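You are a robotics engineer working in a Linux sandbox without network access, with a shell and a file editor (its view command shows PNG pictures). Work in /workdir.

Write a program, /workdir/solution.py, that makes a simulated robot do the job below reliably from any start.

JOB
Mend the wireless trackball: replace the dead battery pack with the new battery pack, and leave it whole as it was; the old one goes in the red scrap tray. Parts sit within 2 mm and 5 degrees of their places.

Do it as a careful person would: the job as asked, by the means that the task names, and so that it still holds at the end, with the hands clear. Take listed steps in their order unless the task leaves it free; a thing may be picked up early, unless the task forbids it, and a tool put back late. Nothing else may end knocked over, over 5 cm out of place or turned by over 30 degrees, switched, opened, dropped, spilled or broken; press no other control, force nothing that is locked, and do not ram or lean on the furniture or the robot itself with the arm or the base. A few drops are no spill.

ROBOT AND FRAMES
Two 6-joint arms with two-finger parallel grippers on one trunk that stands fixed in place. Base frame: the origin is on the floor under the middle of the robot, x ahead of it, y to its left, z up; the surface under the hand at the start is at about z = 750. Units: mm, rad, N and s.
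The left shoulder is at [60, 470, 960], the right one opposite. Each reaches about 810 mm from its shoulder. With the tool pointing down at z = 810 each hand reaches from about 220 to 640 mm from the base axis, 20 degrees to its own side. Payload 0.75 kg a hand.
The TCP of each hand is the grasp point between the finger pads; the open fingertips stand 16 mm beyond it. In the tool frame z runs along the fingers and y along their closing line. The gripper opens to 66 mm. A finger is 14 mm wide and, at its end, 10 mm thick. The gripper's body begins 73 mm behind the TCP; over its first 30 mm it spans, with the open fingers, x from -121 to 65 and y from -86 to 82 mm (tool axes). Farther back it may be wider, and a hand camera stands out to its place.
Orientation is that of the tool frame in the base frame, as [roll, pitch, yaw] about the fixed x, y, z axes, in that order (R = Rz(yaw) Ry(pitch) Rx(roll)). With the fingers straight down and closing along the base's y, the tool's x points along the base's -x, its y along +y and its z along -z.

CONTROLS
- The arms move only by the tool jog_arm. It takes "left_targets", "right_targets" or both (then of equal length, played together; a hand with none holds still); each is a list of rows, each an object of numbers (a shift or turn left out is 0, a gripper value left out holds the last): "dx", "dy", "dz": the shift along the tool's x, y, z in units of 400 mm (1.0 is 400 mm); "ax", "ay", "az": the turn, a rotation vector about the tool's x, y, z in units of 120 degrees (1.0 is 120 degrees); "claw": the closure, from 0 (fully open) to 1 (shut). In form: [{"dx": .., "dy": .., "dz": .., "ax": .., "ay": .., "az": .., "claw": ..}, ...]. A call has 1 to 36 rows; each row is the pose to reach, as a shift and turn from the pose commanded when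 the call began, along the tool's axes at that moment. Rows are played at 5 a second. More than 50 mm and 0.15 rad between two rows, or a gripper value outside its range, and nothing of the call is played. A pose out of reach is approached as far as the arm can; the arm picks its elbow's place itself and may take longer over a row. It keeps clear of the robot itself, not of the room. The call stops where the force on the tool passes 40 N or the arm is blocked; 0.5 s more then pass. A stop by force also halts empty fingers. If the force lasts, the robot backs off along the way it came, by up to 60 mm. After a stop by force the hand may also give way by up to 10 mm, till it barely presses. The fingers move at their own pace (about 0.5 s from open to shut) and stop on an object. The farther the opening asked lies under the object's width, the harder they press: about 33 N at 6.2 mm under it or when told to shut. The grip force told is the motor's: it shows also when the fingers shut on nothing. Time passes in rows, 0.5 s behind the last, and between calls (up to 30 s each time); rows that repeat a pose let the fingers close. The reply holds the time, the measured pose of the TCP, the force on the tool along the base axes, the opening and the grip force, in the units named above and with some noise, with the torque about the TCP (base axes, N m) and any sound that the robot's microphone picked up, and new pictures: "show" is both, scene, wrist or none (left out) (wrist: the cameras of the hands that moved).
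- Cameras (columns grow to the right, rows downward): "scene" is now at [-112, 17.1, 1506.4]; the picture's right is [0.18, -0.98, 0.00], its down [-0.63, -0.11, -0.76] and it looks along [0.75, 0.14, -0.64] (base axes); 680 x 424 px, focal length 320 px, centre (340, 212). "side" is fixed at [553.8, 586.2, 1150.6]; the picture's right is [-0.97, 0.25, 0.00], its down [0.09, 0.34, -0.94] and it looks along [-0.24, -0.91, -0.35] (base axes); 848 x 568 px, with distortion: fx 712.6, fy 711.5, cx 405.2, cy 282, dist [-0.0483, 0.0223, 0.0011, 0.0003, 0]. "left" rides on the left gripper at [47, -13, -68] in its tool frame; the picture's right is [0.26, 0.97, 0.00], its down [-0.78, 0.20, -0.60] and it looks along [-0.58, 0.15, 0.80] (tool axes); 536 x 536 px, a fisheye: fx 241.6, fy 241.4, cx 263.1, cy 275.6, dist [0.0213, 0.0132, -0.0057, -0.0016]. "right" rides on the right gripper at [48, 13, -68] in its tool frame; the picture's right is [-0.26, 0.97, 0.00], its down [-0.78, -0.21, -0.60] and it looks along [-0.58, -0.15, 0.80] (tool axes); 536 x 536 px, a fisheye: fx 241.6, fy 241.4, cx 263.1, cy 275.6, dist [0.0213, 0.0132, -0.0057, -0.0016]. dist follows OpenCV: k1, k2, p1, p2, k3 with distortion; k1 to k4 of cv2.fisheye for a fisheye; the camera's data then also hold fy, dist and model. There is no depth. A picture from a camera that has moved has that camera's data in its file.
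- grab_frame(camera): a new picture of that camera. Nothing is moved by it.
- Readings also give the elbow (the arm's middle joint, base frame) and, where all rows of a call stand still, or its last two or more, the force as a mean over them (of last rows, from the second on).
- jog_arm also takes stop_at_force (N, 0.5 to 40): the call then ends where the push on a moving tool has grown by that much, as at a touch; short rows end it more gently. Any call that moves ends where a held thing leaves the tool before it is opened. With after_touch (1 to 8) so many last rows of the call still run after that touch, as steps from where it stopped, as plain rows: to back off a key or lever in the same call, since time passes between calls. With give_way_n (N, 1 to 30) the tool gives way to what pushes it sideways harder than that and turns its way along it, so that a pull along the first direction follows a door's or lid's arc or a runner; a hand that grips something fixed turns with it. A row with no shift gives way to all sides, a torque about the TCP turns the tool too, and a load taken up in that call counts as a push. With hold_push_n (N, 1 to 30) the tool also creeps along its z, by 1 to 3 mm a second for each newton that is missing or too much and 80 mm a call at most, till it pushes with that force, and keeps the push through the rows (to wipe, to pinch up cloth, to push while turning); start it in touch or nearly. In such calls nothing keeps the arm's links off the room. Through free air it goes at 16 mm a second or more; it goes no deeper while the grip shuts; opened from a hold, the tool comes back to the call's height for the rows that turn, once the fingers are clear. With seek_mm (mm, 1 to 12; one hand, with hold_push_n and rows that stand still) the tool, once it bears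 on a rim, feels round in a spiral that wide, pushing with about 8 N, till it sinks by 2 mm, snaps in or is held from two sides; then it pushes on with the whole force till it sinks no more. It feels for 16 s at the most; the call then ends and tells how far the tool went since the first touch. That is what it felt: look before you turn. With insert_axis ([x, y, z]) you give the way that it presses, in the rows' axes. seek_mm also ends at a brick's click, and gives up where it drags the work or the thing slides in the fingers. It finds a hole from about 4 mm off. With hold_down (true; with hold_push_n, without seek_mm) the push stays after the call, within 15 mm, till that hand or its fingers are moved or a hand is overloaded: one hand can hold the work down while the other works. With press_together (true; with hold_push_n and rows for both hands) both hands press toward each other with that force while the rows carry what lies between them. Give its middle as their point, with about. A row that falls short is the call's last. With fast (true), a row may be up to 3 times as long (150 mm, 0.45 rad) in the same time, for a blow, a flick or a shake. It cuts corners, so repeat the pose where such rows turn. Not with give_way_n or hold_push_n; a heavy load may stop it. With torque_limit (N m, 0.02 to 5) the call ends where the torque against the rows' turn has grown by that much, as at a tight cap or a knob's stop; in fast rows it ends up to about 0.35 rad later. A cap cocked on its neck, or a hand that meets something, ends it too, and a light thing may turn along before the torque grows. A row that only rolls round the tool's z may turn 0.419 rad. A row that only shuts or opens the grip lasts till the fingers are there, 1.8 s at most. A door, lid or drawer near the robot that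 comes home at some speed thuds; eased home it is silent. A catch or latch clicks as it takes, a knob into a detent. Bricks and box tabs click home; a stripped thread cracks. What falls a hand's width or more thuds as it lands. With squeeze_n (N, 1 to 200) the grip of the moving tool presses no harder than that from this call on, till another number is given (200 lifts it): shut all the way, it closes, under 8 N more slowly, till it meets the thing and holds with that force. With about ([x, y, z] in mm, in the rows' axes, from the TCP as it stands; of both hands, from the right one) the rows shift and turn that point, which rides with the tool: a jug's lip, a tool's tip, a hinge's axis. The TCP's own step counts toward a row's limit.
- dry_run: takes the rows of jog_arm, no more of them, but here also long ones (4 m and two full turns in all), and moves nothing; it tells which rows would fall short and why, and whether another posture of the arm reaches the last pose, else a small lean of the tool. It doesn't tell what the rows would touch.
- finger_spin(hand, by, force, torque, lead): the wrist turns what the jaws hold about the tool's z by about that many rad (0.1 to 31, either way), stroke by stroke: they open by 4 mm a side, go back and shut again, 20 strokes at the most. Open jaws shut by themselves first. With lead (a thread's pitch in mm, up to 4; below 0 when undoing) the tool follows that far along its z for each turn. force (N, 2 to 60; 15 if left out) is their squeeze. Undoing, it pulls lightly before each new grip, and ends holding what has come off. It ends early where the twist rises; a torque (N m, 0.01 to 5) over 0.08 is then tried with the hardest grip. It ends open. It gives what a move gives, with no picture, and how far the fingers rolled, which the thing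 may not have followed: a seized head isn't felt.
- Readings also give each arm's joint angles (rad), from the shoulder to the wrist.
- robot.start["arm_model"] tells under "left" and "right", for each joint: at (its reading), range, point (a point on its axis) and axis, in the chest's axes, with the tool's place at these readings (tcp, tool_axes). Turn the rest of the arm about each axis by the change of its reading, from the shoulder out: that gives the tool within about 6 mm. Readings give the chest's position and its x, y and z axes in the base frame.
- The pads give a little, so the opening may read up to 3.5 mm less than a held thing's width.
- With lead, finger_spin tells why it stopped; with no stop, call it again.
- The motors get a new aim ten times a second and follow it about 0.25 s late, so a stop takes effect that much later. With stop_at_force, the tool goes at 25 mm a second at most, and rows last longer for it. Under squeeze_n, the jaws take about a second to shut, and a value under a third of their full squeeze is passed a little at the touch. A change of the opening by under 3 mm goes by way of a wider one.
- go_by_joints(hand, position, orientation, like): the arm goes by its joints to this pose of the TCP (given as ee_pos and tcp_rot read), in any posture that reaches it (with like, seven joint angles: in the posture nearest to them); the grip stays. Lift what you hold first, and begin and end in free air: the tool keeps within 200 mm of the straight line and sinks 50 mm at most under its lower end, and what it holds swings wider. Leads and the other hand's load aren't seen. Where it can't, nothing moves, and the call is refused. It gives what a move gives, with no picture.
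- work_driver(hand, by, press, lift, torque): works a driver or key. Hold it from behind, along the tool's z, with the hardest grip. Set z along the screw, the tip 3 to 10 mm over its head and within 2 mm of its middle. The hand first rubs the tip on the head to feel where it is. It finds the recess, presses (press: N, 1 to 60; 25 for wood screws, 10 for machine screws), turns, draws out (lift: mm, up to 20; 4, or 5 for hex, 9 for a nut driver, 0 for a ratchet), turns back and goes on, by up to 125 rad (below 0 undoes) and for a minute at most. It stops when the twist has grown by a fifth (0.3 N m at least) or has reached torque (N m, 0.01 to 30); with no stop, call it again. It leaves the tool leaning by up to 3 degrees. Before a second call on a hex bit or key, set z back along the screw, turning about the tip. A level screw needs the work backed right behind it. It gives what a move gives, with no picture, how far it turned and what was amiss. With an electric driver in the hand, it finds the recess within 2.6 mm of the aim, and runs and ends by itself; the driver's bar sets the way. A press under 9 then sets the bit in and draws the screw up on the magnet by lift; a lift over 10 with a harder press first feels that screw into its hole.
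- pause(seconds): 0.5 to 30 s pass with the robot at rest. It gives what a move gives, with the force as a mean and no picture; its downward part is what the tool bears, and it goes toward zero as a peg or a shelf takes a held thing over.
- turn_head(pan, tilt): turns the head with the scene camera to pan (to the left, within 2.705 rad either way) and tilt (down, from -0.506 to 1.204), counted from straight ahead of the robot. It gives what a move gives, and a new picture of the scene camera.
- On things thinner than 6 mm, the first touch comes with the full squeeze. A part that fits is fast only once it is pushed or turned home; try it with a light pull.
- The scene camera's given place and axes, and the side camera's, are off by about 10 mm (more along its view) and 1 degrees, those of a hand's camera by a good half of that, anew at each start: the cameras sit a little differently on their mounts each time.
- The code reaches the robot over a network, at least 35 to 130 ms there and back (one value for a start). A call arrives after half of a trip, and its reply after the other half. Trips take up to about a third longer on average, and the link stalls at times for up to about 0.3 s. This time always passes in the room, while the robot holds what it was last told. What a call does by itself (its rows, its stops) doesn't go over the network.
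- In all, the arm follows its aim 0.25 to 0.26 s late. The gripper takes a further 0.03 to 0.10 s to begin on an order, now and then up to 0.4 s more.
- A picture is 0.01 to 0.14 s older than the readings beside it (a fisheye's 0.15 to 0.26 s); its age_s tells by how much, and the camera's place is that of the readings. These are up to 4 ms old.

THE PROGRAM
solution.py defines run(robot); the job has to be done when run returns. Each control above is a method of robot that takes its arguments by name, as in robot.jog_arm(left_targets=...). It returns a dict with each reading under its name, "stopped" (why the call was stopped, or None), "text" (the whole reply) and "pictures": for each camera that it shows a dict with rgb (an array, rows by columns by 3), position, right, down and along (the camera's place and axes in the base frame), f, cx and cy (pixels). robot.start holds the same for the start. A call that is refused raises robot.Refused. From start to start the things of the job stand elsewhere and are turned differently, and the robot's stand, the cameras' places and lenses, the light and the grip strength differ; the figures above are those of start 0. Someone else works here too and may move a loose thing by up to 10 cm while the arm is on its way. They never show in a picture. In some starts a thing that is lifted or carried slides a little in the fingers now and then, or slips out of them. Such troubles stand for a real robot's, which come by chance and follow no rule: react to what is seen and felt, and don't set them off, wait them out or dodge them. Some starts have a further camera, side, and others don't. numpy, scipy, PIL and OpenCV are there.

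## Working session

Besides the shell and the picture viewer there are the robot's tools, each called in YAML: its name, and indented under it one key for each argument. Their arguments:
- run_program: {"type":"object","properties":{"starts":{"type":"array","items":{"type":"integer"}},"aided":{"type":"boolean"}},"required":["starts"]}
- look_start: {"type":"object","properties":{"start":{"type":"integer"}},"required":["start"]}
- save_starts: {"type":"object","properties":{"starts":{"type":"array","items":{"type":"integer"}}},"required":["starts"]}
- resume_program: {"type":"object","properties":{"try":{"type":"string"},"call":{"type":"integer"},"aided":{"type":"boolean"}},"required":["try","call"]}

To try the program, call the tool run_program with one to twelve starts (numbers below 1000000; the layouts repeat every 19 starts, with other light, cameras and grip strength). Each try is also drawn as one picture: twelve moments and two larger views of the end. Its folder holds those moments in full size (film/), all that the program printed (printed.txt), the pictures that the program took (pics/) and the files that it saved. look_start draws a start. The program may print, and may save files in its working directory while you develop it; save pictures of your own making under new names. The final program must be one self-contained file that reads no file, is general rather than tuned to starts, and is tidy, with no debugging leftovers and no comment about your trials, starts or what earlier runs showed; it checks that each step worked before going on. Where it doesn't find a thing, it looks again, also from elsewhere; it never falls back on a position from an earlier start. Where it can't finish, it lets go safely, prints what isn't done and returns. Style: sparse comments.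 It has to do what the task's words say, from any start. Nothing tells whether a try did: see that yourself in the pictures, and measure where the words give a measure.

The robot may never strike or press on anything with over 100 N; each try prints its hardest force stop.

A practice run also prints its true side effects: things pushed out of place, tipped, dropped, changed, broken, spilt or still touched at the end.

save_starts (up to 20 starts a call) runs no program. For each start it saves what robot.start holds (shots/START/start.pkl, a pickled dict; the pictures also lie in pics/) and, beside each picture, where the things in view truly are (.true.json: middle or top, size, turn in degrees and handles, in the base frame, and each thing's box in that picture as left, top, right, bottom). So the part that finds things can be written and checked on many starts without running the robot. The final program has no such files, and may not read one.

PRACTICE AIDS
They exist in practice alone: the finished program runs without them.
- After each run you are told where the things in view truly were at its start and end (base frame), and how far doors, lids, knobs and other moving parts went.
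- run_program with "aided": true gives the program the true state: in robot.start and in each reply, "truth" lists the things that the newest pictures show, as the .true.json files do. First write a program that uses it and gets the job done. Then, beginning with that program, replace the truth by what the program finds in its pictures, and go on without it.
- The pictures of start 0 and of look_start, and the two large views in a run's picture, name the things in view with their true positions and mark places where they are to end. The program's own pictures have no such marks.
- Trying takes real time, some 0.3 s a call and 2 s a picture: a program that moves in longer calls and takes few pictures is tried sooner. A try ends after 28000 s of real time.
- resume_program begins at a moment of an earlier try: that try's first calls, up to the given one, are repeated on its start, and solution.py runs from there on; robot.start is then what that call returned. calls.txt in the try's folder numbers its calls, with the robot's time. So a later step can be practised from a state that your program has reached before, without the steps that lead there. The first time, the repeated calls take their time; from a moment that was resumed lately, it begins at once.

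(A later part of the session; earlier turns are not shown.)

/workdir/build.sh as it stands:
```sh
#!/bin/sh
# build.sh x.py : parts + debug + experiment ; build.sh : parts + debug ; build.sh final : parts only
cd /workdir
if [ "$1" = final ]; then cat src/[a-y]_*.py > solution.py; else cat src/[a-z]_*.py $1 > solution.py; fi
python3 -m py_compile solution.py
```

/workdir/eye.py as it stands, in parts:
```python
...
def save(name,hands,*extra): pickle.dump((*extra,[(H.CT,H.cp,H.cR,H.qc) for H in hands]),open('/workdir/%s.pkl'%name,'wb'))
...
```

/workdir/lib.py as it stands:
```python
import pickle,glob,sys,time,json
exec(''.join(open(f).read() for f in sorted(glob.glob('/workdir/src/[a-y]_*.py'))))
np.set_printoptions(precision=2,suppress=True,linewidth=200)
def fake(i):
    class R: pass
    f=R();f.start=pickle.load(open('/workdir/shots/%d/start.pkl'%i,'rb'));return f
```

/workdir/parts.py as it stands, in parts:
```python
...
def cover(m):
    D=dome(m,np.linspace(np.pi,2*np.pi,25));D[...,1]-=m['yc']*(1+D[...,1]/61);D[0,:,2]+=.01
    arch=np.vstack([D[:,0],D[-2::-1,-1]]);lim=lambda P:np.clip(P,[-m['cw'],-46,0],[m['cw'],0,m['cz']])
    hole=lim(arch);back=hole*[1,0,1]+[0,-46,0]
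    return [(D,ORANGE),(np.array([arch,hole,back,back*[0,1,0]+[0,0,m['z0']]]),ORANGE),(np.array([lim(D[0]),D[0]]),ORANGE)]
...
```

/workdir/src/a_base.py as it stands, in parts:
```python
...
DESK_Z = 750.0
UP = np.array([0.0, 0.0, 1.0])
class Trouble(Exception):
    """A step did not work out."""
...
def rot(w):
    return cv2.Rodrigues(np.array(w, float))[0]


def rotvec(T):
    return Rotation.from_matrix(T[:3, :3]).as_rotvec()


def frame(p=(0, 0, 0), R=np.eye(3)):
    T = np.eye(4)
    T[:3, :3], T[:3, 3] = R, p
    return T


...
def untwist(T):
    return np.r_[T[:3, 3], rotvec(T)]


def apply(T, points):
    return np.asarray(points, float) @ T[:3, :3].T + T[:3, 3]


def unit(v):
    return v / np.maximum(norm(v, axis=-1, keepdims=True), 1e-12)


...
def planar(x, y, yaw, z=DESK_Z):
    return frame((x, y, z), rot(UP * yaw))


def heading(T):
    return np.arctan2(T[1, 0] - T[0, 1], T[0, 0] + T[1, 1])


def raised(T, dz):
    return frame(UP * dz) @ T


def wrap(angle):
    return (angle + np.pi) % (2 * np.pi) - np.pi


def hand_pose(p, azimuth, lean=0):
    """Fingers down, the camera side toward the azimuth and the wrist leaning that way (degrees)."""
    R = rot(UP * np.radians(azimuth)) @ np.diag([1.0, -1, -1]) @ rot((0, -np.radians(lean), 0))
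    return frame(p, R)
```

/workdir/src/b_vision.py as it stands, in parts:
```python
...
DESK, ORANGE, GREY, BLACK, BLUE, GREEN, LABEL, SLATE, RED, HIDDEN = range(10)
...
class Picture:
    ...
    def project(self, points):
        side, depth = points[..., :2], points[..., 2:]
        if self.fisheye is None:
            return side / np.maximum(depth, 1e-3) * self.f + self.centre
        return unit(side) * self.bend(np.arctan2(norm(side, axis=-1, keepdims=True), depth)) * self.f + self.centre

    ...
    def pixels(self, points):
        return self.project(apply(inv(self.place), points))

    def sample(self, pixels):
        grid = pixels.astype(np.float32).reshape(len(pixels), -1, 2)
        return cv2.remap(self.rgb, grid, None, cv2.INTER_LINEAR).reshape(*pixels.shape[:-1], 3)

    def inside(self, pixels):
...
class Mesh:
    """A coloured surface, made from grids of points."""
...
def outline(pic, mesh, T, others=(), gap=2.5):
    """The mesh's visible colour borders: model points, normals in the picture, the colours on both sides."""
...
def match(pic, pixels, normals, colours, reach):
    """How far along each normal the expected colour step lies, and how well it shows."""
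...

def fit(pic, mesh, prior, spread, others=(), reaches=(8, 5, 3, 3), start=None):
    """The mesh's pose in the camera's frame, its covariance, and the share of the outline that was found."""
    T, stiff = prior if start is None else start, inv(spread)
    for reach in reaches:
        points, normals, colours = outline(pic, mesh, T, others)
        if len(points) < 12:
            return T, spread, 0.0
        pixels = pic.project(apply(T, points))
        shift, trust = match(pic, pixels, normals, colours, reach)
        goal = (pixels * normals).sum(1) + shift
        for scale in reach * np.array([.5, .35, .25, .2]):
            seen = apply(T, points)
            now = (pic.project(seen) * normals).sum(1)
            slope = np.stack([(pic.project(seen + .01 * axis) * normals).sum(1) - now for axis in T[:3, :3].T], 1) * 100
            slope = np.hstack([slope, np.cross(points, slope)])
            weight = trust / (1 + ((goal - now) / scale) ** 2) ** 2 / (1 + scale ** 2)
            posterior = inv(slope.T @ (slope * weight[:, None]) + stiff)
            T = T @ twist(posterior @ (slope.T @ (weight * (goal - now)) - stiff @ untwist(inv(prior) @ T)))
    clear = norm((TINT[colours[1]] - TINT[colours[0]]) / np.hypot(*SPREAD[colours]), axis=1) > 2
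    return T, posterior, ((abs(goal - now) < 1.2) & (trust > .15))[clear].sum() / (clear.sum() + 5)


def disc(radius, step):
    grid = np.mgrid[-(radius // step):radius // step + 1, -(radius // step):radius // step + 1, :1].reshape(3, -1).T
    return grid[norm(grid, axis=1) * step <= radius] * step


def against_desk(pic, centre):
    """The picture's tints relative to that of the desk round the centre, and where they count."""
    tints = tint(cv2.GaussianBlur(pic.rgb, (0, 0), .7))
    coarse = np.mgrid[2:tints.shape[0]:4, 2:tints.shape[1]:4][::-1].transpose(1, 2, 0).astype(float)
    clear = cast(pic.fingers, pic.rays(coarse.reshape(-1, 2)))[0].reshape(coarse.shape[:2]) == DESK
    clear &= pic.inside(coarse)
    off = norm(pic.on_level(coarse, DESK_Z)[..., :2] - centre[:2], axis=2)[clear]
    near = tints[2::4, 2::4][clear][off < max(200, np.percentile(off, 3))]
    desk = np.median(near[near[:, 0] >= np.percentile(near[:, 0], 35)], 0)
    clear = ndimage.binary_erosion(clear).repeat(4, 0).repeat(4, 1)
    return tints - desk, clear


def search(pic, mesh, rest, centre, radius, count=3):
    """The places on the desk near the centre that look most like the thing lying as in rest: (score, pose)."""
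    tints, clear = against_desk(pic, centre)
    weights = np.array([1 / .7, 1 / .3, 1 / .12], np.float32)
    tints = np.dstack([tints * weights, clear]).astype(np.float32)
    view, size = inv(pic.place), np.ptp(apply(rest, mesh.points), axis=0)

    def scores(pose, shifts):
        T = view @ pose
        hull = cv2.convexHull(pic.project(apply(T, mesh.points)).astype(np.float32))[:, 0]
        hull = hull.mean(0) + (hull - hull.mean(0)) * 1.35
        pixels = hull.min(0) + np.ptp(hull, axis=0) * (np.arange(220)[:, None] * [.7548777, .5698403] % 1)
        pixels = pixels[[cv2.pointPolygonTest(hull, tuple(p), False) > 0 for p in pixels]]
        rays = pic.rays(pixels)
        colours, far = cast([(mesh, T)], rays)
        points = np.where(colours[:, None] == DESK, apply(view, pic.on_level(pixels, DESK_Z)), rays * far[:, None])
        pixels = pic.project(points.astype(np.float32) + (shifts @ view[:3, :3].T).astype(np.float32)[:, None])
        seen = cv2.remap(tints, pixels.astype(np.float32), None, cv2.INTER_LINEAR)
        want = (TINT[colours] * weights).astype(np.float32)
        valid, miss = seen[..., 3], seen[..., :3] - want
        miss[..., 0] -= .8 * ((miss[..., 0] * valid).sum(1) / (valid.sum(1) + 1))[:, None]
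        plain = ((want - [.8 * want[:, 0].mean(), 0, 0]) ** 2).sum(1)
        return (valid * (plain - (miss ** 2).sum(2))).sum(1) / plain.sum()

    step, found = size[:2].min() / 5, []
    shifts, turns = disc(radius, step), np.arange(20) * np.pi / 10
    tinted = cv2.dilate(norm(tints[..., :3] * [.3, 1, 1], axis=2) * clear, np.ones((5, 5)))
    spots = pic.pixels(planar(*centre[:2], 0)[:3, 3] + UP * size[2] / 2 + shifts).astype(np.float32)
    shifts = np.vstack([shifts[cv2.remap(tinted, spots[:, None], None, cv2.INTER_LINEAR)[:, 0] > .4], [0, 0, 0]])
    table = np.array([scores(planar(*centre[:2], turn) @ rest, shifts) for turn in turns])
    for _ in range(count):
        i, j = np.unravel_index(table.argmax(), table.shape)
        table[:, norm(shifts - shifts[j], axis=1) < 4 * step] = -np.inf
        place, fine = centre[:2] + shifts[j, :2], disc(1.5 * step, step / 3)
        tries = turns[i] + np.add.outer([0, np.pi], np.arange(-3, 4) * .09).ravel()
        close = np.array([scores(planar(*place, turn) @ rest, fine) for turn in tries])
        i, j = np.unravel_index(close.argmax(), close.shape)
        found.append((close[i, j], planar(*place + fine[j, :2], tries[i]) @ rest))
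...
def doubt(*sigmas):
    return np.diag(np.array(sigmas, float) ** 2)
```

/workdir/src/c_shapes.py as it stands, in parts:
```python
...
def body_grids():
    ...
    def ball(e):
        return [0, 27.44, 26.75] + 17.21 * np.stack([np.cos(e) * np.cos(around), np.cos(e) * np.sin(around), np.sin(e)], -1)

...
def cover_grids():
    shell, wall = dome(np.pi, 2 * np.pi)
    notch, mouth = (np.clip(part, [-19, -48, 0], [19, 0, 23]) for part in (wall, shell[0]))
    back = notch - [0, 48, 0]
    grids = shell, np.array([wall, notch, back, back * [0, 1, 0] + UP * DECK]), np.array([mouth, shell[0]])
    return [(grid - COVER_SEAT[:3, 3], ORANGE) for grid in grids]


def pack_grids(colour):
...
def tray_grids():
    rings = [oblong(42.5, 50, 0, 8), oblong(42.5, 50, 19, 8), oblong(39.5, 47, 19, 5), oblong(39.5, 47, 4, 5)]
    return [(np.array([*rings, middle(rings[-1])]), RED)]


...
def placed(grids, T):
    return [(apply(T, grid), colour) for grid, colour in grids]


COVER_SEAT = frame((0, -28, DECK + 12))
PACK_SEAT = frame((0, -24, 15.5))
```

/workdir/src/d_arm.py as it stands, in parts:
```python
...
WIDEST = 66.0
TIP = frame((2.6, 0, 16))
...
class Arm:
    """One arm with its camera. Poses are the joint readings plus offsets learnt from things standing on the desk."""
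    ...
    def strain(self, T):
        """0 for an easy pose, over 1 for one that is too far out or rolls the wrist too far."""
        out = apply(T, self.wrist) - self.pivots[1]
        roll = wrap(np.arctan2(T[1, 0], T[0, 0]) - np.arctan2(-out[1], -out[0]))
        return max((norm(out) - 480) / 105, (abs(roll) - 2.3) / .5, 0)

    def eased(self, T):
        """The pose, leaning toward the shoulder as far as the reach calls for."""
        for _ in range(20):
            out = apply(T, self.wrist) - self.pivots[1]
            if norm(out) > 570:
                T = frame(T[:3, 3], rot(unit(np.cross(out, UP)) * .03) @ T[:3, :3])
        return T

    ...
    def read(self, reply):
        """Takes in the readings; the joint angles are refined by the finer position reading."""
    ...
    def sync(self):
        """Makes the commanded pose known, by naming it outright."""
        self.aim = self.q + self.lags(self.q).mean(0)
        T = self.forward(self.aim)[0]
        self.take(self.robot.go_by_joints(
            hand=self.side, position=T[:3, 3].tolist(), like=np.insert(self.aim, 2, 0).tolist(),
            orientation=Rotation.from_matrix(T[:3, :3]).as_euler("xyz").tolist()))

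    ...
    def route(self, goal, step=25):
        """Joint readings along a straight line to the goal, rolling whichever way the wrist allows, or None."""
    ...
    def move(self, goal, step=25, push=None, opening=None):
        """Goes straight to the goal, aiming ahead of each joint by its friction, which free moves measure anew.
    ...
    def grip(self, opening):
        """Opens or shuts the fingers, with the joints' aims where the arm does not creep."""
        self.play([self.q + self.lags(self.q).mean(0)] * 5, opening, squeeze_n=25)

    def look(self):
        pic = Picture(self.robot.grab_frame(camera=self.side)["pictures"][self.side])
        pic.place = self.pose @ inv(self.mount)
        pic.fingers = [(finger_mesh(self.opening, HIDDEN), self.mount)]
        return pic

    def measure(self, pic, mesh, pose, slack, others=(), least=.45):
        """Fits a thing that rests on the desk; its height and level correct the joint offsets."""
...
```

View /workdir/v/a.png

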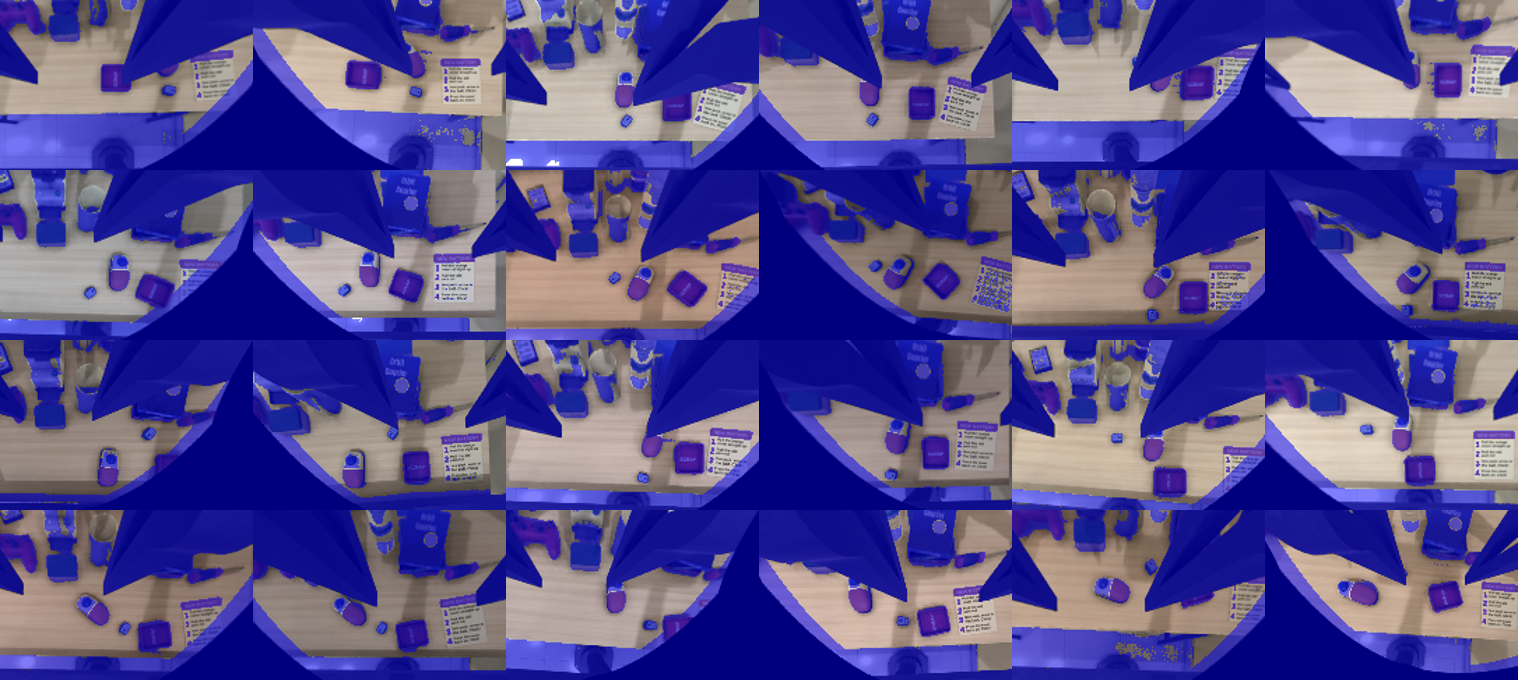

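```bash
cd /workdir && python3 - <<'E'
s=open('src/d_arm.py').read()
s=s.replace('''        """0 for an easy pose, over 1 for one that is too far out or rolls the wrist too far."""
''','''        """0 for an easy pose, over 1 for one that is too far out, or rolls or straightens the wrist too far."""
''').replace('''        return max((norm(out) - 480) / 105, (abs(roll) - 2.3) / .5, 0)
''','''        forearm = rot(unit(np.cross(UP, out)) * np.arccos(min(norm(out) / 606, 1))) @ unit(out)
        return max((norm(out) - 480) / 105, (abs(roll) - 2.3) / .5, (.65 - np.arccos(forearm @ T[:3, 2])) / .3, 0)

    def lookout(self, spot, height):
        """A pose within reach from which the camera sees the spot between the fingers."""
        out = spot[:2] - self.pivots[1, :2]
        far = np.sqrt(560 ** 2 - (DESK_Z + height - self.wrist[2] - self.pivots[1, 2]) ** 2)
        place = self.pivots[1, :2] + unit(out) * np.clip(norm(out) - .1 * height, 300, far)
        return hand_pose((*place, DESK_Z + height), np.degrees(np.arctan2(-out[1], -out[0])))
''')
open('src/d_arm.py','w').write(s)
s=open('src/b_vision.py').read()
s=s.replace("reaches=(8, 5, 3, 3), start=None","reaches=(10, 6, 4, 3, 3), start=None")
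s=s.replace("return (valid * (plain - (miss ** 2).sum(2))).sum(1) / plain.sum()","return (valid * np.maximum(plain - (miss ** 2).sum(2), -5)).sum(1) / plain.sum()")
s=s.replace('''    def sample(self, pixels):
        grid = pixels.astype(np.float32).reshape(len(pixels), -1, 2)
        return cv2.remap(self.rgb, grid, None, cv2.INTER_LINEAR).reshape(*pixels.shape[:-1], 3)
''','''    def sample(self, pixels, image=None):
        image = self.rgb if image is None else image
        grid = pixels.astype(np.float32).reshape(len(pixels), -1, 2)
        return cv2.remap(image, grid, None, cv2.INTER_LINEAR).reshape(*pixels.shape[:-1], -1)
''')
s=s.replace('''    """The picture's tints relative to that of the desk round the centre, and where they count."""''','''    """The picture's tints relative to that of the desk round the centre; a fourth layer tells where they count."""''')
s=s.replace("    return tints - desk, clear\n","    return np.dstack([tints - desk, clear]).astype(np.float32)\n")
s=s.replace('''    tints, clear = against_desk(pic, centre)
    weights = np.array([1 / .7, 1 / .3, 1 / .12], np.float32)
    tints = np.dstack([tints * weights, clear]).astype(np.float32)
''','''    weights = np.array([1 / .7, 1 / .3, 1 / .12, 1], np.float32)
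    tints = against_desk(pic, centre) * weights
''')
s=s.replace("seen = cv2.remap(tints, pixels.astype(np.float32), None, cv2.INTER_LINEAR)","seen = pic.sample(pixels, tints)").replace("TINT[colours] * weights)","TINT[colours] * weights[:3])")
s=s.replace('''axis=2) * clear, np.ones((5, 5)))
    spots = pic.pixels(planar(*centre[:2], 0)[:3, 3] + UP * size[2] / 2 + shifts).astype(np.float32)
    shifts = np.vstack([shifts[cv2.remap(tinted, spots[:, None], None, cv2.INTER_LINEAR)[:, 0] > .4], [0, 0, 0]])
''','''axis=2) * tints[..., 3], np.ones((5, 5)))
    spots = pic.pixels(np.r_[centre[:2], DESK_Z + size[2] / 2] + shifts)
    shifts = np.vstack([shifts[pic.sample(spots, tinted)[:, 0] > .4], [0, 0, 0]])
''')
open('src/b_vision.py','w').write(s)
E
cat > src/e_job.py <<'E'
# ---------------------------------------------------------------- things and free room

CELLS = np.moveaxis(np.mgrid[120:800:5, -500:500:5, DESK_Z:DESK_Z + 1][..., 0], 0, -1)
GRIPPER = np.array([(x, y, -90) for x in (-20, 20) for y in (-80, -40, 40, 80)]
                   + [(60, 0, -88), (-90, 0, -125), (-125, 0, -125), (0, 0, -170), (0, 0, -210)])


class Thing:
    def __init__(self, name, grids, width=0.0, tip=(0, 0, 0), seat=None):
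        self.name, self.grids, self.mesh = name, grids, Mesh(*grids)
        self.width, self.tip, self.seat = width, np.array(tip), seat
        self.rest = frame(-UP * self.mesh.points[:, 2].min())
        self.pose = None

    def grasp(self, azimuth, lean):
        """The hand's pose in the thing's frame, closing across its width."""
        return hand_pose(self.tip + UP * 3 * abs(np.sin(np.radians(lean))), azimuth, lean) @ inv(TIP)

    def grasps(self, forward=30):
        return [self.grasp(azimuth, lean * sign) for azimuth, sign in ((90, 1), (270, -1))
                for lean in range(-30, forward + 1, 5)]

    def lowest(self, pose):
        return apply(pose, self.mesh.points)[:, 2].min() - DESK_Z


def is_red(tints):
    return (tints[..., 1] > .4) & (tints[..., 2] < -.17)


def arrow_is_ahead(pic, pose):
    """Whether a pack's arrow lies where the pose has it, and not at the other end."""
    patch = disc(2, 1) + [0, 8.4, 7]
    ahead, behind = (np.median(pic.sample(pic.pixels(apply(pose, patch * [1, s, 1])))) for s in (1, -1))
    return ahead < behind


class Chart:
    """Where the desk is bare, and where something tall may stand."""

    def __init__(self, pictures, body):
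        bare = low = False
        for pic in pictures:
            tints = pic.sample(pic.pixels(CELLS), against_desk(pic, body[:3, 3]))
            seen = (tints[..., 3] > .5) & (norm(CELLS - pic.place[:3, 3], axis=2) < 560)
            desk = (abs(tints[..., :3] + [.18, 0, 0]) < [.53, .11, .04]).all(2) & seen
            patches = ndimage.label(ndimage.binary_opening(desk, np.ones((3, 3))))[0]
            bare = bare | (patches > 0) & (np.bincount(patches.ravel())[patches] > 400)
            low = low | is_red(tints) & seen
        bare = bare | (self.beside(body) < 12)
        tall = ndimage.binary_opening(np.maximum.accumulate(bare) & ~bare & ~low, np.ones((9, 9)))
        self.to_things, self.to_tall = (5 * ndimage.distance_transform_edt(free) for free in (bare, ~tall))

    @staticmethod
    def beside(body):
        """Each cell's distance from the trackball."""
        local = abs(apply(inv(body), CELLS))
        return np.hypot(np.maximum(local[..., 0] - 10, 0), np.maximum(local[..., 1] - 42, 0)) - 19

    @staticmethod
    def at(grid, points):
        return ndimage.map_coordinates(grid, ((points - CELLS[0, 0])[:, :2] / 5).T, order=1)

    def room(self, thing, pose, body=None):
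        """The least gap round the thing and the fingers beside it."""
        fingers = thing.tip + np.outer([-1, 1], [thing.width / 2 + 10, 0, 0])
        points = apply(pose, np.vstack([thing.mesh.points[::7], fingers]))
        gap = self.at(self.to_things, points).min()
        return gap if body is None else min(gap, self.at(body, points).min())

    def crowding(self, hand):
        points = apply(hand, GRIPPER)
        return np.clip(1 - self.at(self.to_tall, points[points[:, 2] < DESK_Z + 250]) / 50, 0, 1).sum() / 2


# ---------------------------------------------------------------- the job

HOLD = hand_pose((0, 10, 35.5), 90, 55) @ frame((-7.6, 0, -16))
HIGH, LOW, OVER_BALL, OVER_TRAY = 250, 130, 54, 28
TRAY_FLOOR = 4


class Job:
    def __init__(self, robot):
        self.robot = robot
        self.arms = [Arm(robot, side) for side in ("right", "left")]
        self.arms[0].other, self.arms[1].other = self.arms[::-1]
        self.body = Thing("trackball", body_grids(), 56, (0, 6, 4.5))
        self.cover = Thing("cover", cover_grids(), 56.4, (0, 9, -6), COVER_SEAT)
        self.dead = Thing("dead pack", pack_grids(SLATE), 23.2, (0, 0, -.5), PACK_SEAT)
        self.new = Thing("new pack", pack_grids(GREEN), 23.2, (0, 0, .5), PACK_SEAT)
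        self.tray = Thing("scrap tray", tray_grids())
        self.fitted, self.worker, self.chart, self.station, self.origin = [], None, None, None, None
        self.press = 14
        self.dress(self.dead, self.cover)

    def dress(self, *parts):
        """Notes which parts sit on the trackball; only the uppermost one shows."""
        self.fitted = list(parts)
        self.body.mesh = Mesh(*self.body.grids, *(placed(parts[-1].grids, parts[-1].seat) if parts else ()))

    def holder_of(self, thing):
        return next((arm for arm in self.arms if arm.held is thing), None)

    def rise(self, arm, height):
        missing = DESK_Z + height - arm.pose[2, 3]
        if missing > 5:
            arm.move(arm.eased(raised(arm.pose, missing)), step=15)

    def retire(self, arm):
        if norm(arm.pose[:3, 3] - arm.home[:3, 3]) > 60:
            self.rise(arm, LOW)
            arm.move(arm.home, step=35, opening=None if arm.held else WIDEST)

    # ------------------------------------------------------------ finding

    def scan(self, thing):
        """Likely places within reach, from the head's camera."""
        pic = Picture(self.robot.turn_head(pan=0, tilt=1.0)["pictures"]["scene"])
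        return [pose for score, pose in search(pic, thing.mesh, thing.rest, np.array([380.0, 0]), 330, 4)
                if score > .35 and min(norm(pose[:2, 3] - arm.pivots[1, :2]) for arm in self.arms) < 700]

    def sight(self, arm, thing, centre=None, radius=130):
        """Measures the thing in a new picture: where it is expected, or else wherever it is near the centre."""
        pic = arm.look()
        if arm.held:
            pic.fingers.append((Mesh(*[(grid, HIDDEN) for grid, _ in arm.held.grids]), arm.mount @ arm.in_hand))
        found = arm.measure(pic, thing.mesh, thing.pose, 5) if centre is None else None
        if found is None:
            centre = thing.pose[:3, 3] if centre is None else centre
            for score, pose in search(pic, thing.mesh, thing.rest, centre, radius):
                if found is None and score > .3:
                    found = arm.measure(pic, thing.mesh, pose, 8, least=.55)
        if found is None:
            return None
        if thing in (self.new, self.dead) and not arrow_is_ahead(pic, found):
            found = found @ planar(0, 0, np.pi, 0)
        thing.pose = found
        return pic

    def follow(self, arm, thing):
        """Measures the thing again on the way to it."""
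        expected, pic = thing.pose, self.sight(arm, thing, radius=45)
        if pic is None or abs(heading(thing.pose @ inv(expected))) > .5:
            raise Trouble(f"the {thing.name} is not where it was")
        return pic

    def spots(self, thing):
        if thing.pose is not None:
            yield thing.pose[:2, 3], 140
        for pose in self.scan(thing):
            yield pose[:2, 3], 80
        for y in (0, -200, 200):
            for x in (330, 480):
                yield np.array([x, y]), 220

    def locate(self, thing, arm=None):
        """Looks for the thing from above, place after place; gives the arm that saw it."""
        for spot, radius in self.spots(thing):
            looker = arm or min(self.arms, key=lambda a: norm(spot - a.pivots[1, :2]))
            self.retire(looker.other)
            self.rise(looker, LOW)
            looker.move(looker.lookout(spot, HIGH), step=35, opening=None if looker.held else WIDEST)
            if self.sight(looker, thing, spot, radius):
                return looker
        raise Trouble(f"the {thing.name} is not to be seen")

    def study(self, arm=None):
        """Finds the trackball and takes a closer look, which also levels the arm."""
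        arm = self.locate(self.body, arm)
        arm.move(arm.lookout(self.body.pose[:3, 3], LOW))
        return arm, self.follow(arm, self.body)

    def survey(self, arm=None):
        arm, pic = self.study(arm)
        pictures = [pic]
        for shift in ((-20, 130), (90, 0), (-20, -130)):
            arm.move(arm.lookout(self.body.pose[:2, 3] + shift, HIGH), step=35)
            pictures.append(arm.look())
        self.chart = Chart(pictures, self.body.pose)
        return arm

    def on_body(self, pic, part):
        """How far the part is from its seat (mm and rad, in its own axes), or None where it does not show there."""
        bare = Mesh(*self.body.grids), inv(pic.place) @ self.body.pose
        seat = bare[1] @ part.seat
        seen, _, share = fit(pic, part.mesh, seat, doubt(3, 3, 3, .05, .05, .08), [*pic.fingers, bare])
        return untwist(inv(seat) @ seen) if share > .45 else None

    # ------------------------------------------------------------ handling

    def choose(self, thing, goal, grasps, arms):
        """The easiest arm and grasp that serve both where the thing is and at the goal, or None."""
        options = []
        for arm in arms:
            for grasp in grasps:
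                hands = thing.pose @ grasp, goal @ grasp
                strains = np.array([arm.strain(hand) for hand in hands])
                if strains.max() < 1:
                    cost = (strains ** 2).sum() + 8 * (1 + hands[0][2, 2]) + sum(map(self.chart.crowding, hands))
                    options.append((cost, arm, grasp))
        return min(options, key=lambda option: option[0])[1:] if options else None

    def close_in(self, arm, thing, grasp, opening):
        """Brings the open fingers down round the grasp, measuring on the way."""
        arm.move(arm.eased(raised(thing.pose @ grasp, 100)), step=30)
        self.follow(arm, thing)
        for height, step in ((45, 15), (14, 8)):
            arm.move(raised(thing.pose @ grasp, height), step, opening=opening)
            self.follow(arm, thing)
        miss = apply(inv(thing.pose @ grasp), raised(arm.pose, -14)[:3, 3])
        if norm(miss[:2]) > 3:
            arm.move(raised(thing.pose @ grasp, 14), 4)
            self.follow(arm, thing)
        arm.move(thing.pose @ grasp, 4, push=0)

    def seize(self, arm, thing):
        arm.grip(0)
        if abs(arm.opening - thing.width) > 3:
            raise Trouble(f"the fingers did not shut on the {thing.name}")
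        arm.held, arm.in_hand = thing, inv(arm.pose) @ thing.pose
        arm.in_hand[1, 3] = 0

    def feel(self, arm, pic=None, behind=None):
        """Checks that the thing is still held, and measures how it lies in the fingers."""
        thing = arm.held
        thing.pose = arm.pose @ arm.in_hand
        if abs(arm.opening - thing.width) > 5:
            arm.held = None
            raise Trouble(f"the {thing.name} slipped out of the fingers")
        if thing is not self.body:
            pic = pic or arm.look()
            others = pic.fingers[:1] + ([(behind.mesh, inv(pic.place) @ behind.pose)] if behind else [])
            axes = np.kron(np.eye(2), arm.in_hand[:3, :3])
            spread = axes.T @ doubt(3, 1, 3, .02, .08, .02) @ axes
            seen, _, share = fit(pic, thing.mesh, arm.mount @ arm.in_hand, spread, others)
            if share > .4:
                arm.in_hand = inv(arm.mount) @ seen

    def carry(self, arm, hand, height, step=20):
        """Takes the held thing to the hand's pose, but with its bottom at that height over the desk."""
        hand = arm.eased(hand)
        arm.move(raised(hand, height - arm.held.lowest(hand @ arm.in_hand)), step, push=0 if height < 6 else None)

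    def let_go(self, arm):
        thing, arm.held = arm.held, None
        arm.grip(thing.width + 10)
        self.rise(arm, 75)

    def pick(self, thing, goal, grasps, arm):
        """Takes up a thing that the arm has just seen, in a way that suits the goal."""
        choice = self.choose(thing, goal, grasps, self.arms)
        if choice and choice[0] is not arm:
            self.locate(thing, choice[0])
        if choice is None:
            raise Trouble(f"no hand can take the {thing.name} to its place")
        arm, grasp = choice
        self.close_in(arm, thing, grasp, thing.width + 14)
        self.seize(arm, thing)
        self.carry(arm, arm.pose, OVER_TRAY if thing is self.body else OVER_BALL, 10)
        self.feel(arm)
        return arm

    def put(self, arm, goal):
        """Sets the held thing down on the desk."""
        thing = arm.held
        self.carry(arm, goal @ inv(arm.in_hand), OVER_TRAY if thing is self.body else OVER_BALL)
        self.feel(arm)
        self.carry(arm, goal @ inv(arm.in_hand), 8, 10)
        self.carry(arm, goal @ inv(arm.in_hand), -.5, 3)
        self.let_go(arm)
        thing.pose = goal
        self.follow(arm, thing)

    def free_place(self, arm, thing, grasp, turns=(0,)):
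        """A bare spot near the trackball, out of the holding hand's way."""
        body, options = self.body.pose, []
        beside = Chart.beside(body)
        for shift in disc(240, 15):
            for turn in turns:
                place = planar(*body[:2, 3] + shift[:2], heading(body) + turn) @ thing.rest
                room, strain = self.chart.room(thing, place, beside), arm.strain(place @ grasp)
                x, y, _ = apply(inv(body), place[:3, 3])
                if room > 5 and strain < 1:
                    ahead = y > 0 and abs(x) < 80
                    cost = 30 / min(room, 35) + strain ** 2 + norm(shift) / 300 + self.chart.crowding(place @ grasp)
                    options.append((cost + 2 * ahead, place))
        if not options:
            raise Trouble(f"there is no room for the {thing.name}")
        return min(options, key=lambda option: option[0])[1]

    # ------------------------------------------------------------ steps

    def begin(self):
        for arm in self.arms:
            arm.sync()
        for arm in self.arms:
            self.retire(arm)
        self.locate(self.tray)

    def plan_station(self):
        """Who works, and where the trackball must lie so that the other hand can hold its front."""
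        here, grasp, options = self.body.pose, COVER_SEAT @ self.cover.grasp(90, -10), []
        for worker in self.arms:
            far = 3 * (norm(self.tray.pose[:2, 3] - worker.pivots[1, :2]) > 650)
            yaws = np.pi * (worker.outward > 0) + np.radians([0, -15, 15])
            for place in [here] + [planar(*here[:2, 3] + shift[:2], yaw) for shift in disc(220, 20) for yaw in yaws]:
                strains = np.array([worker.strain(place @ grasp), worker.other.strain(place @ HOLD)])
                room = self.chart.room(self.body, place) if strains.max() < 1 else 0
                if room > 8 and abs(wrap(heading(place) - yaws[0])) < .45:
                    cost = (strains ** 2).sum() + 15 / min(room, 30) + far
                    cost += self.chart.crowding(place @ grasp) + self.chart.crowding(place @ HOLD)
                    cost += 0 if place is here else 1.5 + norm(place[:2, 3] - here[:2, 3]) / 300
                    options.append((cost + abs(wrap(heading(place) - yaws[0])), worker, place))
        for _, worker, place in sorted(options, key=lambda option: option[0]):
            if place is here or self.choose(self.body, place, self.body.grasps(), self.arms):
                return worker, place
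        raise Trouble("there is no room to work on the trackball")

    def set_up(self):
        for _ in range(4):
            arm = self.survey(self.worker)
            self.origin = self.body.pose if self.origin is None else self.origin
            self.worker, place = self.plan_station()
            if place is not self.body.pose:
                self.put(self.pick(self.body, place, self.body.grasps(), arm), place)
            elif arm is self.worker:
                self.station = place
                return
        raise Trouble("the trackball does not come to lie where it can be held")

    def pull(self, part):
        """Pulls the part straight up while the other hand's fingertips hold the body down beside the ball."""
        if self.station is None:
            self.set_up()
        worker, holder, body = self.worker, self.worker.other, self.body
        self.study(holder)
        held_at = body.pose
        self.locate(body, worker)
        change = untwist(inv(self.station) @ body.pose)
        if norm(change[:3]) > 30 or norm(change[3:]) > .2 or norm(held_at[:3, 3] - body.pose[:3, 3]) > 70:
            self.station = None
            raise Trouble("the trackball has been moved")
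        self.close_in(worker, body, part.seat @ part.grasp(90, -10), part.width + 9.5)
        part.pose, worked_at = body.pose @ part.seat, body.pose
        self.seize(worker, part)
        body.pose, gripped, worker.heard = held_at, worker.pose, ""
        try:
            for shift, step in (((0, 60, 55), 35), ((0, 12, 22), 12)):
                holder.move(body.pose @ frame(shift) @ HOLD, step, opening=36)
                self.follow(holder, body)
            holder.move(body.pose @ raised(HOLD, 7), 6)
            holder.move(body.pose @ HOLD, 3, push=self.press)
            worker.move(raised(gripped, 24), 3, push=0)
        finally:
            held_at, body.pose = body.pose, worked_at
            holder.move(held_at @ frame((0, 30, 60)) @ HOLD, 15)
            self.retire(holder)
        if "pop" not in worker.heard:
            self.press += 5
            worker.move(gripped, 4, push=0)
            worker.held = None
            raise Trouble(f"the {part.name} did not come off")
        self.dress(*self.fitted[:-1])
        self.carry(worker, worker.pose, OVER_BALL, 10)
        self.feel(worker, self.follow(worker, body), body)

    def take_off_cover(self):
        if self.cover in self.fitted:
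            self.pull(self.cover)
        arm = self.holder_of(self.cover)
        if arm:
            self.put(arm, self.free_place(arm, self.cover, inv(arm.in_hand)))

    def in_tray(self, pic):
        """Whether something as large as a pack hides the tray's red."""
        floor = np.moveaxis(np.mgrid[-36:37, -36:37, 10:11][..., 0], 0, -1)
        tints = pic.sample(pic.pixels(apply(self.tray.pose, floor)), against_desk(pic, self.tray.pose[:3, 3]))
        return ndimage.binary_erosion(~is_red(tints) & (tints[..., 3] > .5), np.ones((12, 12))).any()

    def scrap_dead_pack(self):
        if self.dead in self.fitted:
            self.pull(self.dead)
        arm = self.holder_of(self.dead)
        if arm is None:
            arm = self.locate(self.tray)
            if self.in_tray(arm.look()):
                return
            arm = self.pick(self.dead, self.tray.pose, self.dead.grasps(), self.locate(self.dead))

        def over_tray():
            return planar(*self.tray.pose[:2, 3], yaw) @ inv(arm.in_hand)

        now = heading(arm.pose @ arm.in_hand)
        yaw = now + min(np.arange(-3, 3, .25), key=lambda turn: abs(turn) / 6 + arm.strain(
            arm.eased(planar(*self.tray.pose[:2, 3], now + turn) @ inv(arm.in_hand))))
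        self.carry(arm, over_tray(), OVER_BALL + 20)
        self.feel(arm)
        if not self.sight(arm, self.tray):
            self.locate(self.tray, arm)
        self.carry(arm, over_tray(), OVER_TRAY, 12)
        self.follow(arm, self.tray)
        self.feel(arm)
        self.carry(arm, over_tray(), TRAY_FLOOR, 5)
        self.let_go(arm)
        arm.move(arm.lookout(self.tray.pose[:3, 3], LOW), opening=WIDEST)
        if not self.in_tray(self.follow(arm, self.tray)):
            raise Trouble("the dead pack is not in the tray")

    def install(self, part):
        """Lines the part up over its seat and presses it home."""
        body = self.body
        arm = self.holder_of(part) or self.pick(part, body.pose @ part.seat, part.grasps(10), self.locate(part))

        def hand(height, back=0.0):
            return body.pose @ frame((0, -back, height)) @ part.seat @ inv(arm.in_hand)

        self.carry(arm, hand(0), OVER_BALL + 10)
        self.feel(arm)
        if not self.sight(arm, body):
            self.locate(body, arm)
        back = 5 * (part is self.cover)
        for height, step in ((40, 10), (18, 6), (7, 4)):
            arm.move(hand(height, back if height > 10 else back / 3), step)
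            self.feel(arm, self.follow(arm, body), body)
        for _ in range(3):
            if norm((arm.pose[:3, 3] - hand(7, back / 8)[:3, 3])[:2]) > .8:
                arm.move(hand(7, back / 8), 1)
                self.feel(arm, self.follow(arm, body), body)
        arm.heard = ""
        arm.move(hand(0), 2, push=12)
        if "snap" not in arm.heard:
            self.follow(arm, body)
            arm.move(hand(20, back), 4)
            raise Trouble(f"the {part.name} did not click in")
        self.let_go(arm)
        self.dress(*self.fitted, part)
        miss = self.on_body(self.follow(arm, body), part)
        if miss is None or norm(miss[:3]) > 3 or norm(miss[3:]) > .1:
            raise Trouble(f"the {part.name} does not sit right")

    def fit_new_pack(self):
        if self.new not in self.fitted:
            self.install(self.new)

    def close_cover(self):
        if self.cover not in self.fitted:
            self.install(self.cover)

    def put_back(self):
        arm = self.holder_of(self.body)
        if arm is None:
            arm = self.survey(self.worker)
            places = [frame(shift) @ self.origin for shift in sorted(disc(100, 5), key=norm)]
            place = next((place for place in places if self.chart.room(self.body, place) > 4), None)
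            if place is None:
                raise Trouble("the trackball's own place is taken")
            change = untwist(inv(place) @ self.body.pose)
            if norm(change[:3]) < 15 and norm(change[3:]) < .15:
                return
            self.origin = place
            arm = self.pick(self.body, place, self.body.grasps(), arm)
        self.put(arm, self.origin)

    def recover(self):
        """Gets empty hands open and out of the way."""
        for arm in self.arms:
            if arm.held and abs(arm.opening - arm.held.width) > 5:
                arm.held.pose, arm.held = arm.pose @ arm.in_hand, None
            if arm.held is None and arm.pose[2, 3] < DESK_Z + 75:
                arm.grip(max(arm.opening + 8, 32))
                self.rise(arm, LOW)

    def leave(self):
        for arm in self.arms:
            self.retire(arm)


def run(robot):
    job = Job(robot)
    steps = [(job.begin, "finding the scrap tray"), (job.take_off_cover, "taking off the cover"),
             (job.scrap_dead_pack, "scrapping the dead pack"), (job.fit_new_pack, "fitting the new pack"),
             (job.close_cover, "closing the cover"), (job.put_back, "putting the trackball back")]
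    failures = 0
    while steps and failures < 3:
        try:
            if failures:
                job.recover()
            steps[0][0]()
            steps, failures = steps[1:], 0
        except (Trouble, robot.Refused) as trouble:
            print(f"While {steps[0][1]}: {trouble}")
            failures += 1
    job.leave()
    print("Not done: " + ", ".join(name for _, name in steps) if steps else "Done.")
E
cat > src/z_debug.py <<'E'


# ---------------------------------------------------------------- debug
import pickle as _pk, time as _tm
from PIL import Image as _Im
np.set_printoptions(precision=2,suppress=True,linewidth=200)
_log=open('log.txt','w');_st=dict(t=0,n=0,fit=None,calls=0,truth={})
def say(*a): print('%6.1f'%_st['t'],*a,file=_log,flush=True)
def deg(T): return np.degrees(rotvec(T))
def show(T): return '%s %s'%(T[:3,3].round(1),np.degrees(Rotation.from_matrix(T[:3,:3]).as_euler('xyz')).round(1))
def tw(x): return None if x is None else '%s %s'%(x[:3].round(1),np.degrees(x[3:]).round(1))
def _wrap(cls,name,after=None,before=None):
    f=getattr(cls,name)
    def g(*a,**k):
        if before: before(*a,**k)
        r=f(*a,**k)
        if after: after(r,*a,**k)
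        return r
    setattr(cls,name,g)
def _take(r,s,reply):
    _st['t']=reply['clock'];_st['reply']=reply
    ex=[(k,reply[k]) for k in reply if not k.startswith(('left','right','chest','head ','stopped')) and k not in ('clock','text','pictures','truth','arm_model')]
    if ex or reply.get('stopped'): say('   !!',ex,reply.get('stopped'),s.pose[:3,3].round(1),s.opening)
_wrap(Arm,'take',_take)
def _move(r,s,goal,*a,**k):
    F=np.array(_st['reply'].get(s.side+'_mean force',[0,0,0]))
    say('move',s.side[0],s.pose[:3,3].round(1),'err',(s.pose[:3,3]-goal[:3,3]).round(1),deg(s.pose@inv(goal)).round(1),'Fz',F[2].round(),'op',s.opening,'push %s'%k['push'] if k.get('push') is not None else '')
_wrap(Arm,'move',_move)
_wrap(Arm,'grip',lambda r,s,*a,**k:say('grip',s.side[0],a,s.opening,s.pose[:3,3].round(1)))
_wrap(Arm,'measure',lambda r,s,*a,**k:say('   measure',s.side[0],None if r is None else '%s %.1f'%(r[:2,3].round(1),np.degrees(heading(r))),'q %.2f'%_st['fit'][2],'#%d'%_st['n'],'bias',(s.bias*1000).round().astype(int)))
_wrap(Job,'feel',lambda r,s,arm,*a,**k:say('   feel',show(inv(arm.in_hand)@TIP),'q %.2f'%_st['fit'][2],'#%d'%_st['n']))
_wrap(Job,'on_body',lambda r,s,*a,**k:say('   on_body',tw(r),'q %.2f'%_st['fit'][2],'#%d'%_st['n']))
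_wrap(Job,'plan_station',lambda r,s:say('station',r[0].side,show(r[1]),r[1] is s.body.pose))
_wrap(Job,'free_place',lambda r,s,*a,**k:say('free place',show(r)))
_wrap(Job,'in_tray',lambda r,s,*a,**k:say('in tray',r))
for _n in 'begin set_up pull take_off_cover scrap_dead_pack install put_back recover leave locate pick put survey'.split():
    _wrap(Job,_n,before=lambda s,*a,_n=_n,**k:say('==',_n,*[getattr(x,'name',None) or getattr(x,'side','') for x in a]))
def _chart(r,s,pics,body):
    im=np.dstack([255*(s.to_tall==0),np.clip(s.to_things*4,0,255),255*(Chart.beside(body)<0)]).astype(np.uint8)
    _Im.fromarray(im[::-1,::-1]).save('chart%03d.png'%_st['t'])
_wrap(Chart,'__init__',_chart)
_wrap(Trouble,'__init__',before=lambda s,*a:say('** TROUBLE',*a))
_search=search
def search(pic,mesh,rest,centre,radius,*a,**k):
    t=_tm.time();r=_search(pic,mesh,rest,centre,radius,*a,**k);say('   search',np.array(centre[:2]).round(),radius,['%.2f (%.0f,%.0f) %.0f'%(s,*T[:2,3],np.degrees(heading(T))) for s,T in r[:2]],'%.1fs'%(_tm.time()-t));return r
_fit=fit
def draw(pic,mesh,T,others,S=320):
    P,n,c=outline(pic,mesh,T,others);u=pic.project(apply(T,P));U=pic.project(apply(T,mesh.points))
    m=(U.min(0)+U.max(0))/2;h=min((U.max(0)-U.min(0)).max()/2+25,300);k=S/2/h
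    M=np.array([[k,0,-k*(m[0]-h)],[0,k,-k*(m[1]-h)]]);im=cv2.warpAffine(pic.rgb.astype(np.uint8),M,(S,S),flags=cv2.INTER_CUBIC)
    if len(u)>1:
        for a,e,g in zip(u,*match(pic,u,n,c,3)): cv2.circle(im,tuple(int(round(v*16)) for v in M@[*a,1]),12,(0,255,0) if g>.15 and abs(e)<1.2 else (255,0,255),-1,cv2.LINE_AA,4)
    return im
def fit(pic,mesh,prior,spread,others=(),*a,**k):
    r=_fit(pic,mesh,prior,spread,others,*a,**k);_st['n']+=1;_st['fit']=r
    im=draw(pic,mesh,r[0],others);cv2.putText(im,'%d t%.0f q%.2f'%(_st['n'],_st['t'],r[2]),(3,310),0,.5,(255,255,0),1)
    _Im.fromarray(im).save('fit%03d.jpg'%_st['n'],quality=88);return r
E
./build.sh && python3 - <<'E'
from lib import *
f=fake(2);t=time.time();j=Job(f);print(time.time()-t)
for A in j.arms:
  for T in(hand_pose((400,-100,780),180),hand_pose((300,0,780),90),HOLD*0+planar(400,0,0)@HOLD):
    r=A.route(T);o=apply(T,A.wrist)-A.pivots[1];fa=rot(unit(np.cross(UP,o))*np.arccos(min(norm(o)/606,1)))@unit(o)
    print(A.side,None if r is None else r[-1],np.arccos(fa@T[:3,2]).round(2),round(A.strain(T),2))
E
```

```text
0.8156287670135498
right [0.83 0.75 1.38 0.   1.01 0.83] 1.02 0.22
right [1.1  0.83 1.22 0.   1.09 2.67] 1.1 0.74
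right None 2.33 2.45
left None 1.6 1.75
left [ 1.1   0.83  1.22 -0.    1.09 -0.47] 1.1 0.46
left [ 0.7   0.74  1.68  1.6   0.68 -2.2 ] 0.68 0
```

run_program:
  starts: [2]

```text
start 2: the program ran to its end; ended at 199 s after 113 calls; force stops 0; side effects: none; picture: runs/022_start2/film.png
truly, at the start (base frame, mm): wireless trackball middle [401.0, 5.0, 772.0], turned -91.0 degrees; new battery pack middle [318.0, 109.0, 757.0], turned -27.0 degrees; palm cover middle [370.0, 6.0, 775.0], turned -91.0 degrees; red scrap tray top [390.0, -135.0, 754.0], turned -90.0 degrees; scrap tray middle [390.0, -135.0, 760.0], turned -90.0 degrees; instruction card middle [432.0, -303.0, 751.0], turned -91.0 degrees; lid middle [670.0, 45.0, 960.0], turned -90.0 degrees; cross screwdriver middle [575.0, -265.0, 765.0], turned -76.0 degrees; game case middle [650.0, -86.0, 785.0], turned -101.0 degrees; game case middle [650.0, -83.0, 771.0], turned -84.0 degrees; water bottle middle [670.0, 45.0, 856.0], turned -90.0 degrees; game case middle [650.0, -80.0, 757.0], turned -95.0 degrees; mug middle [610.0, 145.0, 797.0], turned -150.0 degrees
truly, at the end (base frame, mm): wireless trackball middle [315.0, 60.0, 772.0], turned 118.0 degrees; new battery pack middle [316.0, 114.0, 757.0], turned -32.0 degrees; palm cover middle [356.0, -5.0, 764.0], turned 6.0 degrees; dead battery pack middle [336.0, 71.0, 765.0], turned 118.0 degrees; red scrap tray top [390.0, -135.0, 754.0], turned -90.0 degrees; instruction card middle [432.0, -303.0, 751.0], turned -91.0 degrees; scrap tray middle [390.0, -135.0, 760.0], turned -90.0 degrees; sponge middle [568.0, 275.0, 766.0]; red game controller right stick middle [621.0, 419.0, 801.0], turned to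 0.0 degrees (shut -22.0, open 22.0); red game controller direction pad middle [620.0, 471.0, 794.0], slid to -0.0 (shut 0.0, open 2.0); red game controller button 3 middle [630.0, 393.0, 791.0], slid to -0.0 (shut 0.0, open 2.0); red game controller home button middle [630.0, 445.0, 791.0], slid to -0.0 (shut 0.0, open 2.0); red game controller middle [607.0, 445.0, 771.0], turned -90.0 degrees; cross screwdriver middle [575.0, -265.0, 765.0], turned -76.0 degrees; red game controller button 2 middle [641.0, 382.0, 789.0], slid to -0.0 (shut 0.0, open 2.0); red game controller left stick middle [644.0, 497.0, 796.0], turned to 0.0 degrees (shut -22.0, open 22.0)
truly, parts that move: red game controller right stick turns from -22 (shut) to 22 (open) degrees: 0 at the start, 0 to 0 on the way, 0 at the end; red game controller left stick turns from -22 (shut) to 22 (open) degrees: 0 at the start, 0 to 0 on the way, 0 at the end; red game controller direction pad slides from 0 (shut) to 2 (open) mm: -0 at the start, -0 to -0 on the way, -0 at the end; print button slides from 0 (shut) to 2 (open) mm: -0 at the start, -0 to -0 on the way, -0 at the end; red game controller button 3 slides from 0 (shut) to 2 (open) mm: -0 at the start, -0 to -0 on the way, -0 at the end; red game controller button 2 slides from 0 (shut) to 2 (open) mm: -0 at the start, -0 to -0 on the way, -0 at the end; red game controller button 4 slides from 0 (shut) to 2 (open) mm: -0 at the start, -0 to -0 on the way, -0 at the end; red game controller button 1 slides from 0 (shut) to 2 (open) mm: -0 at the start, -0 to -0 on the way, -0 at the end
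While taking off the cover: the trackball is not where it was
While taking off the cover: the trackball is not to be seen
While taking off the cover: the trackball is not to be seen
Not done: taking off the cover, scrapping the dead pack, fitting the new pack, closing the cover, putting the trackball back
```

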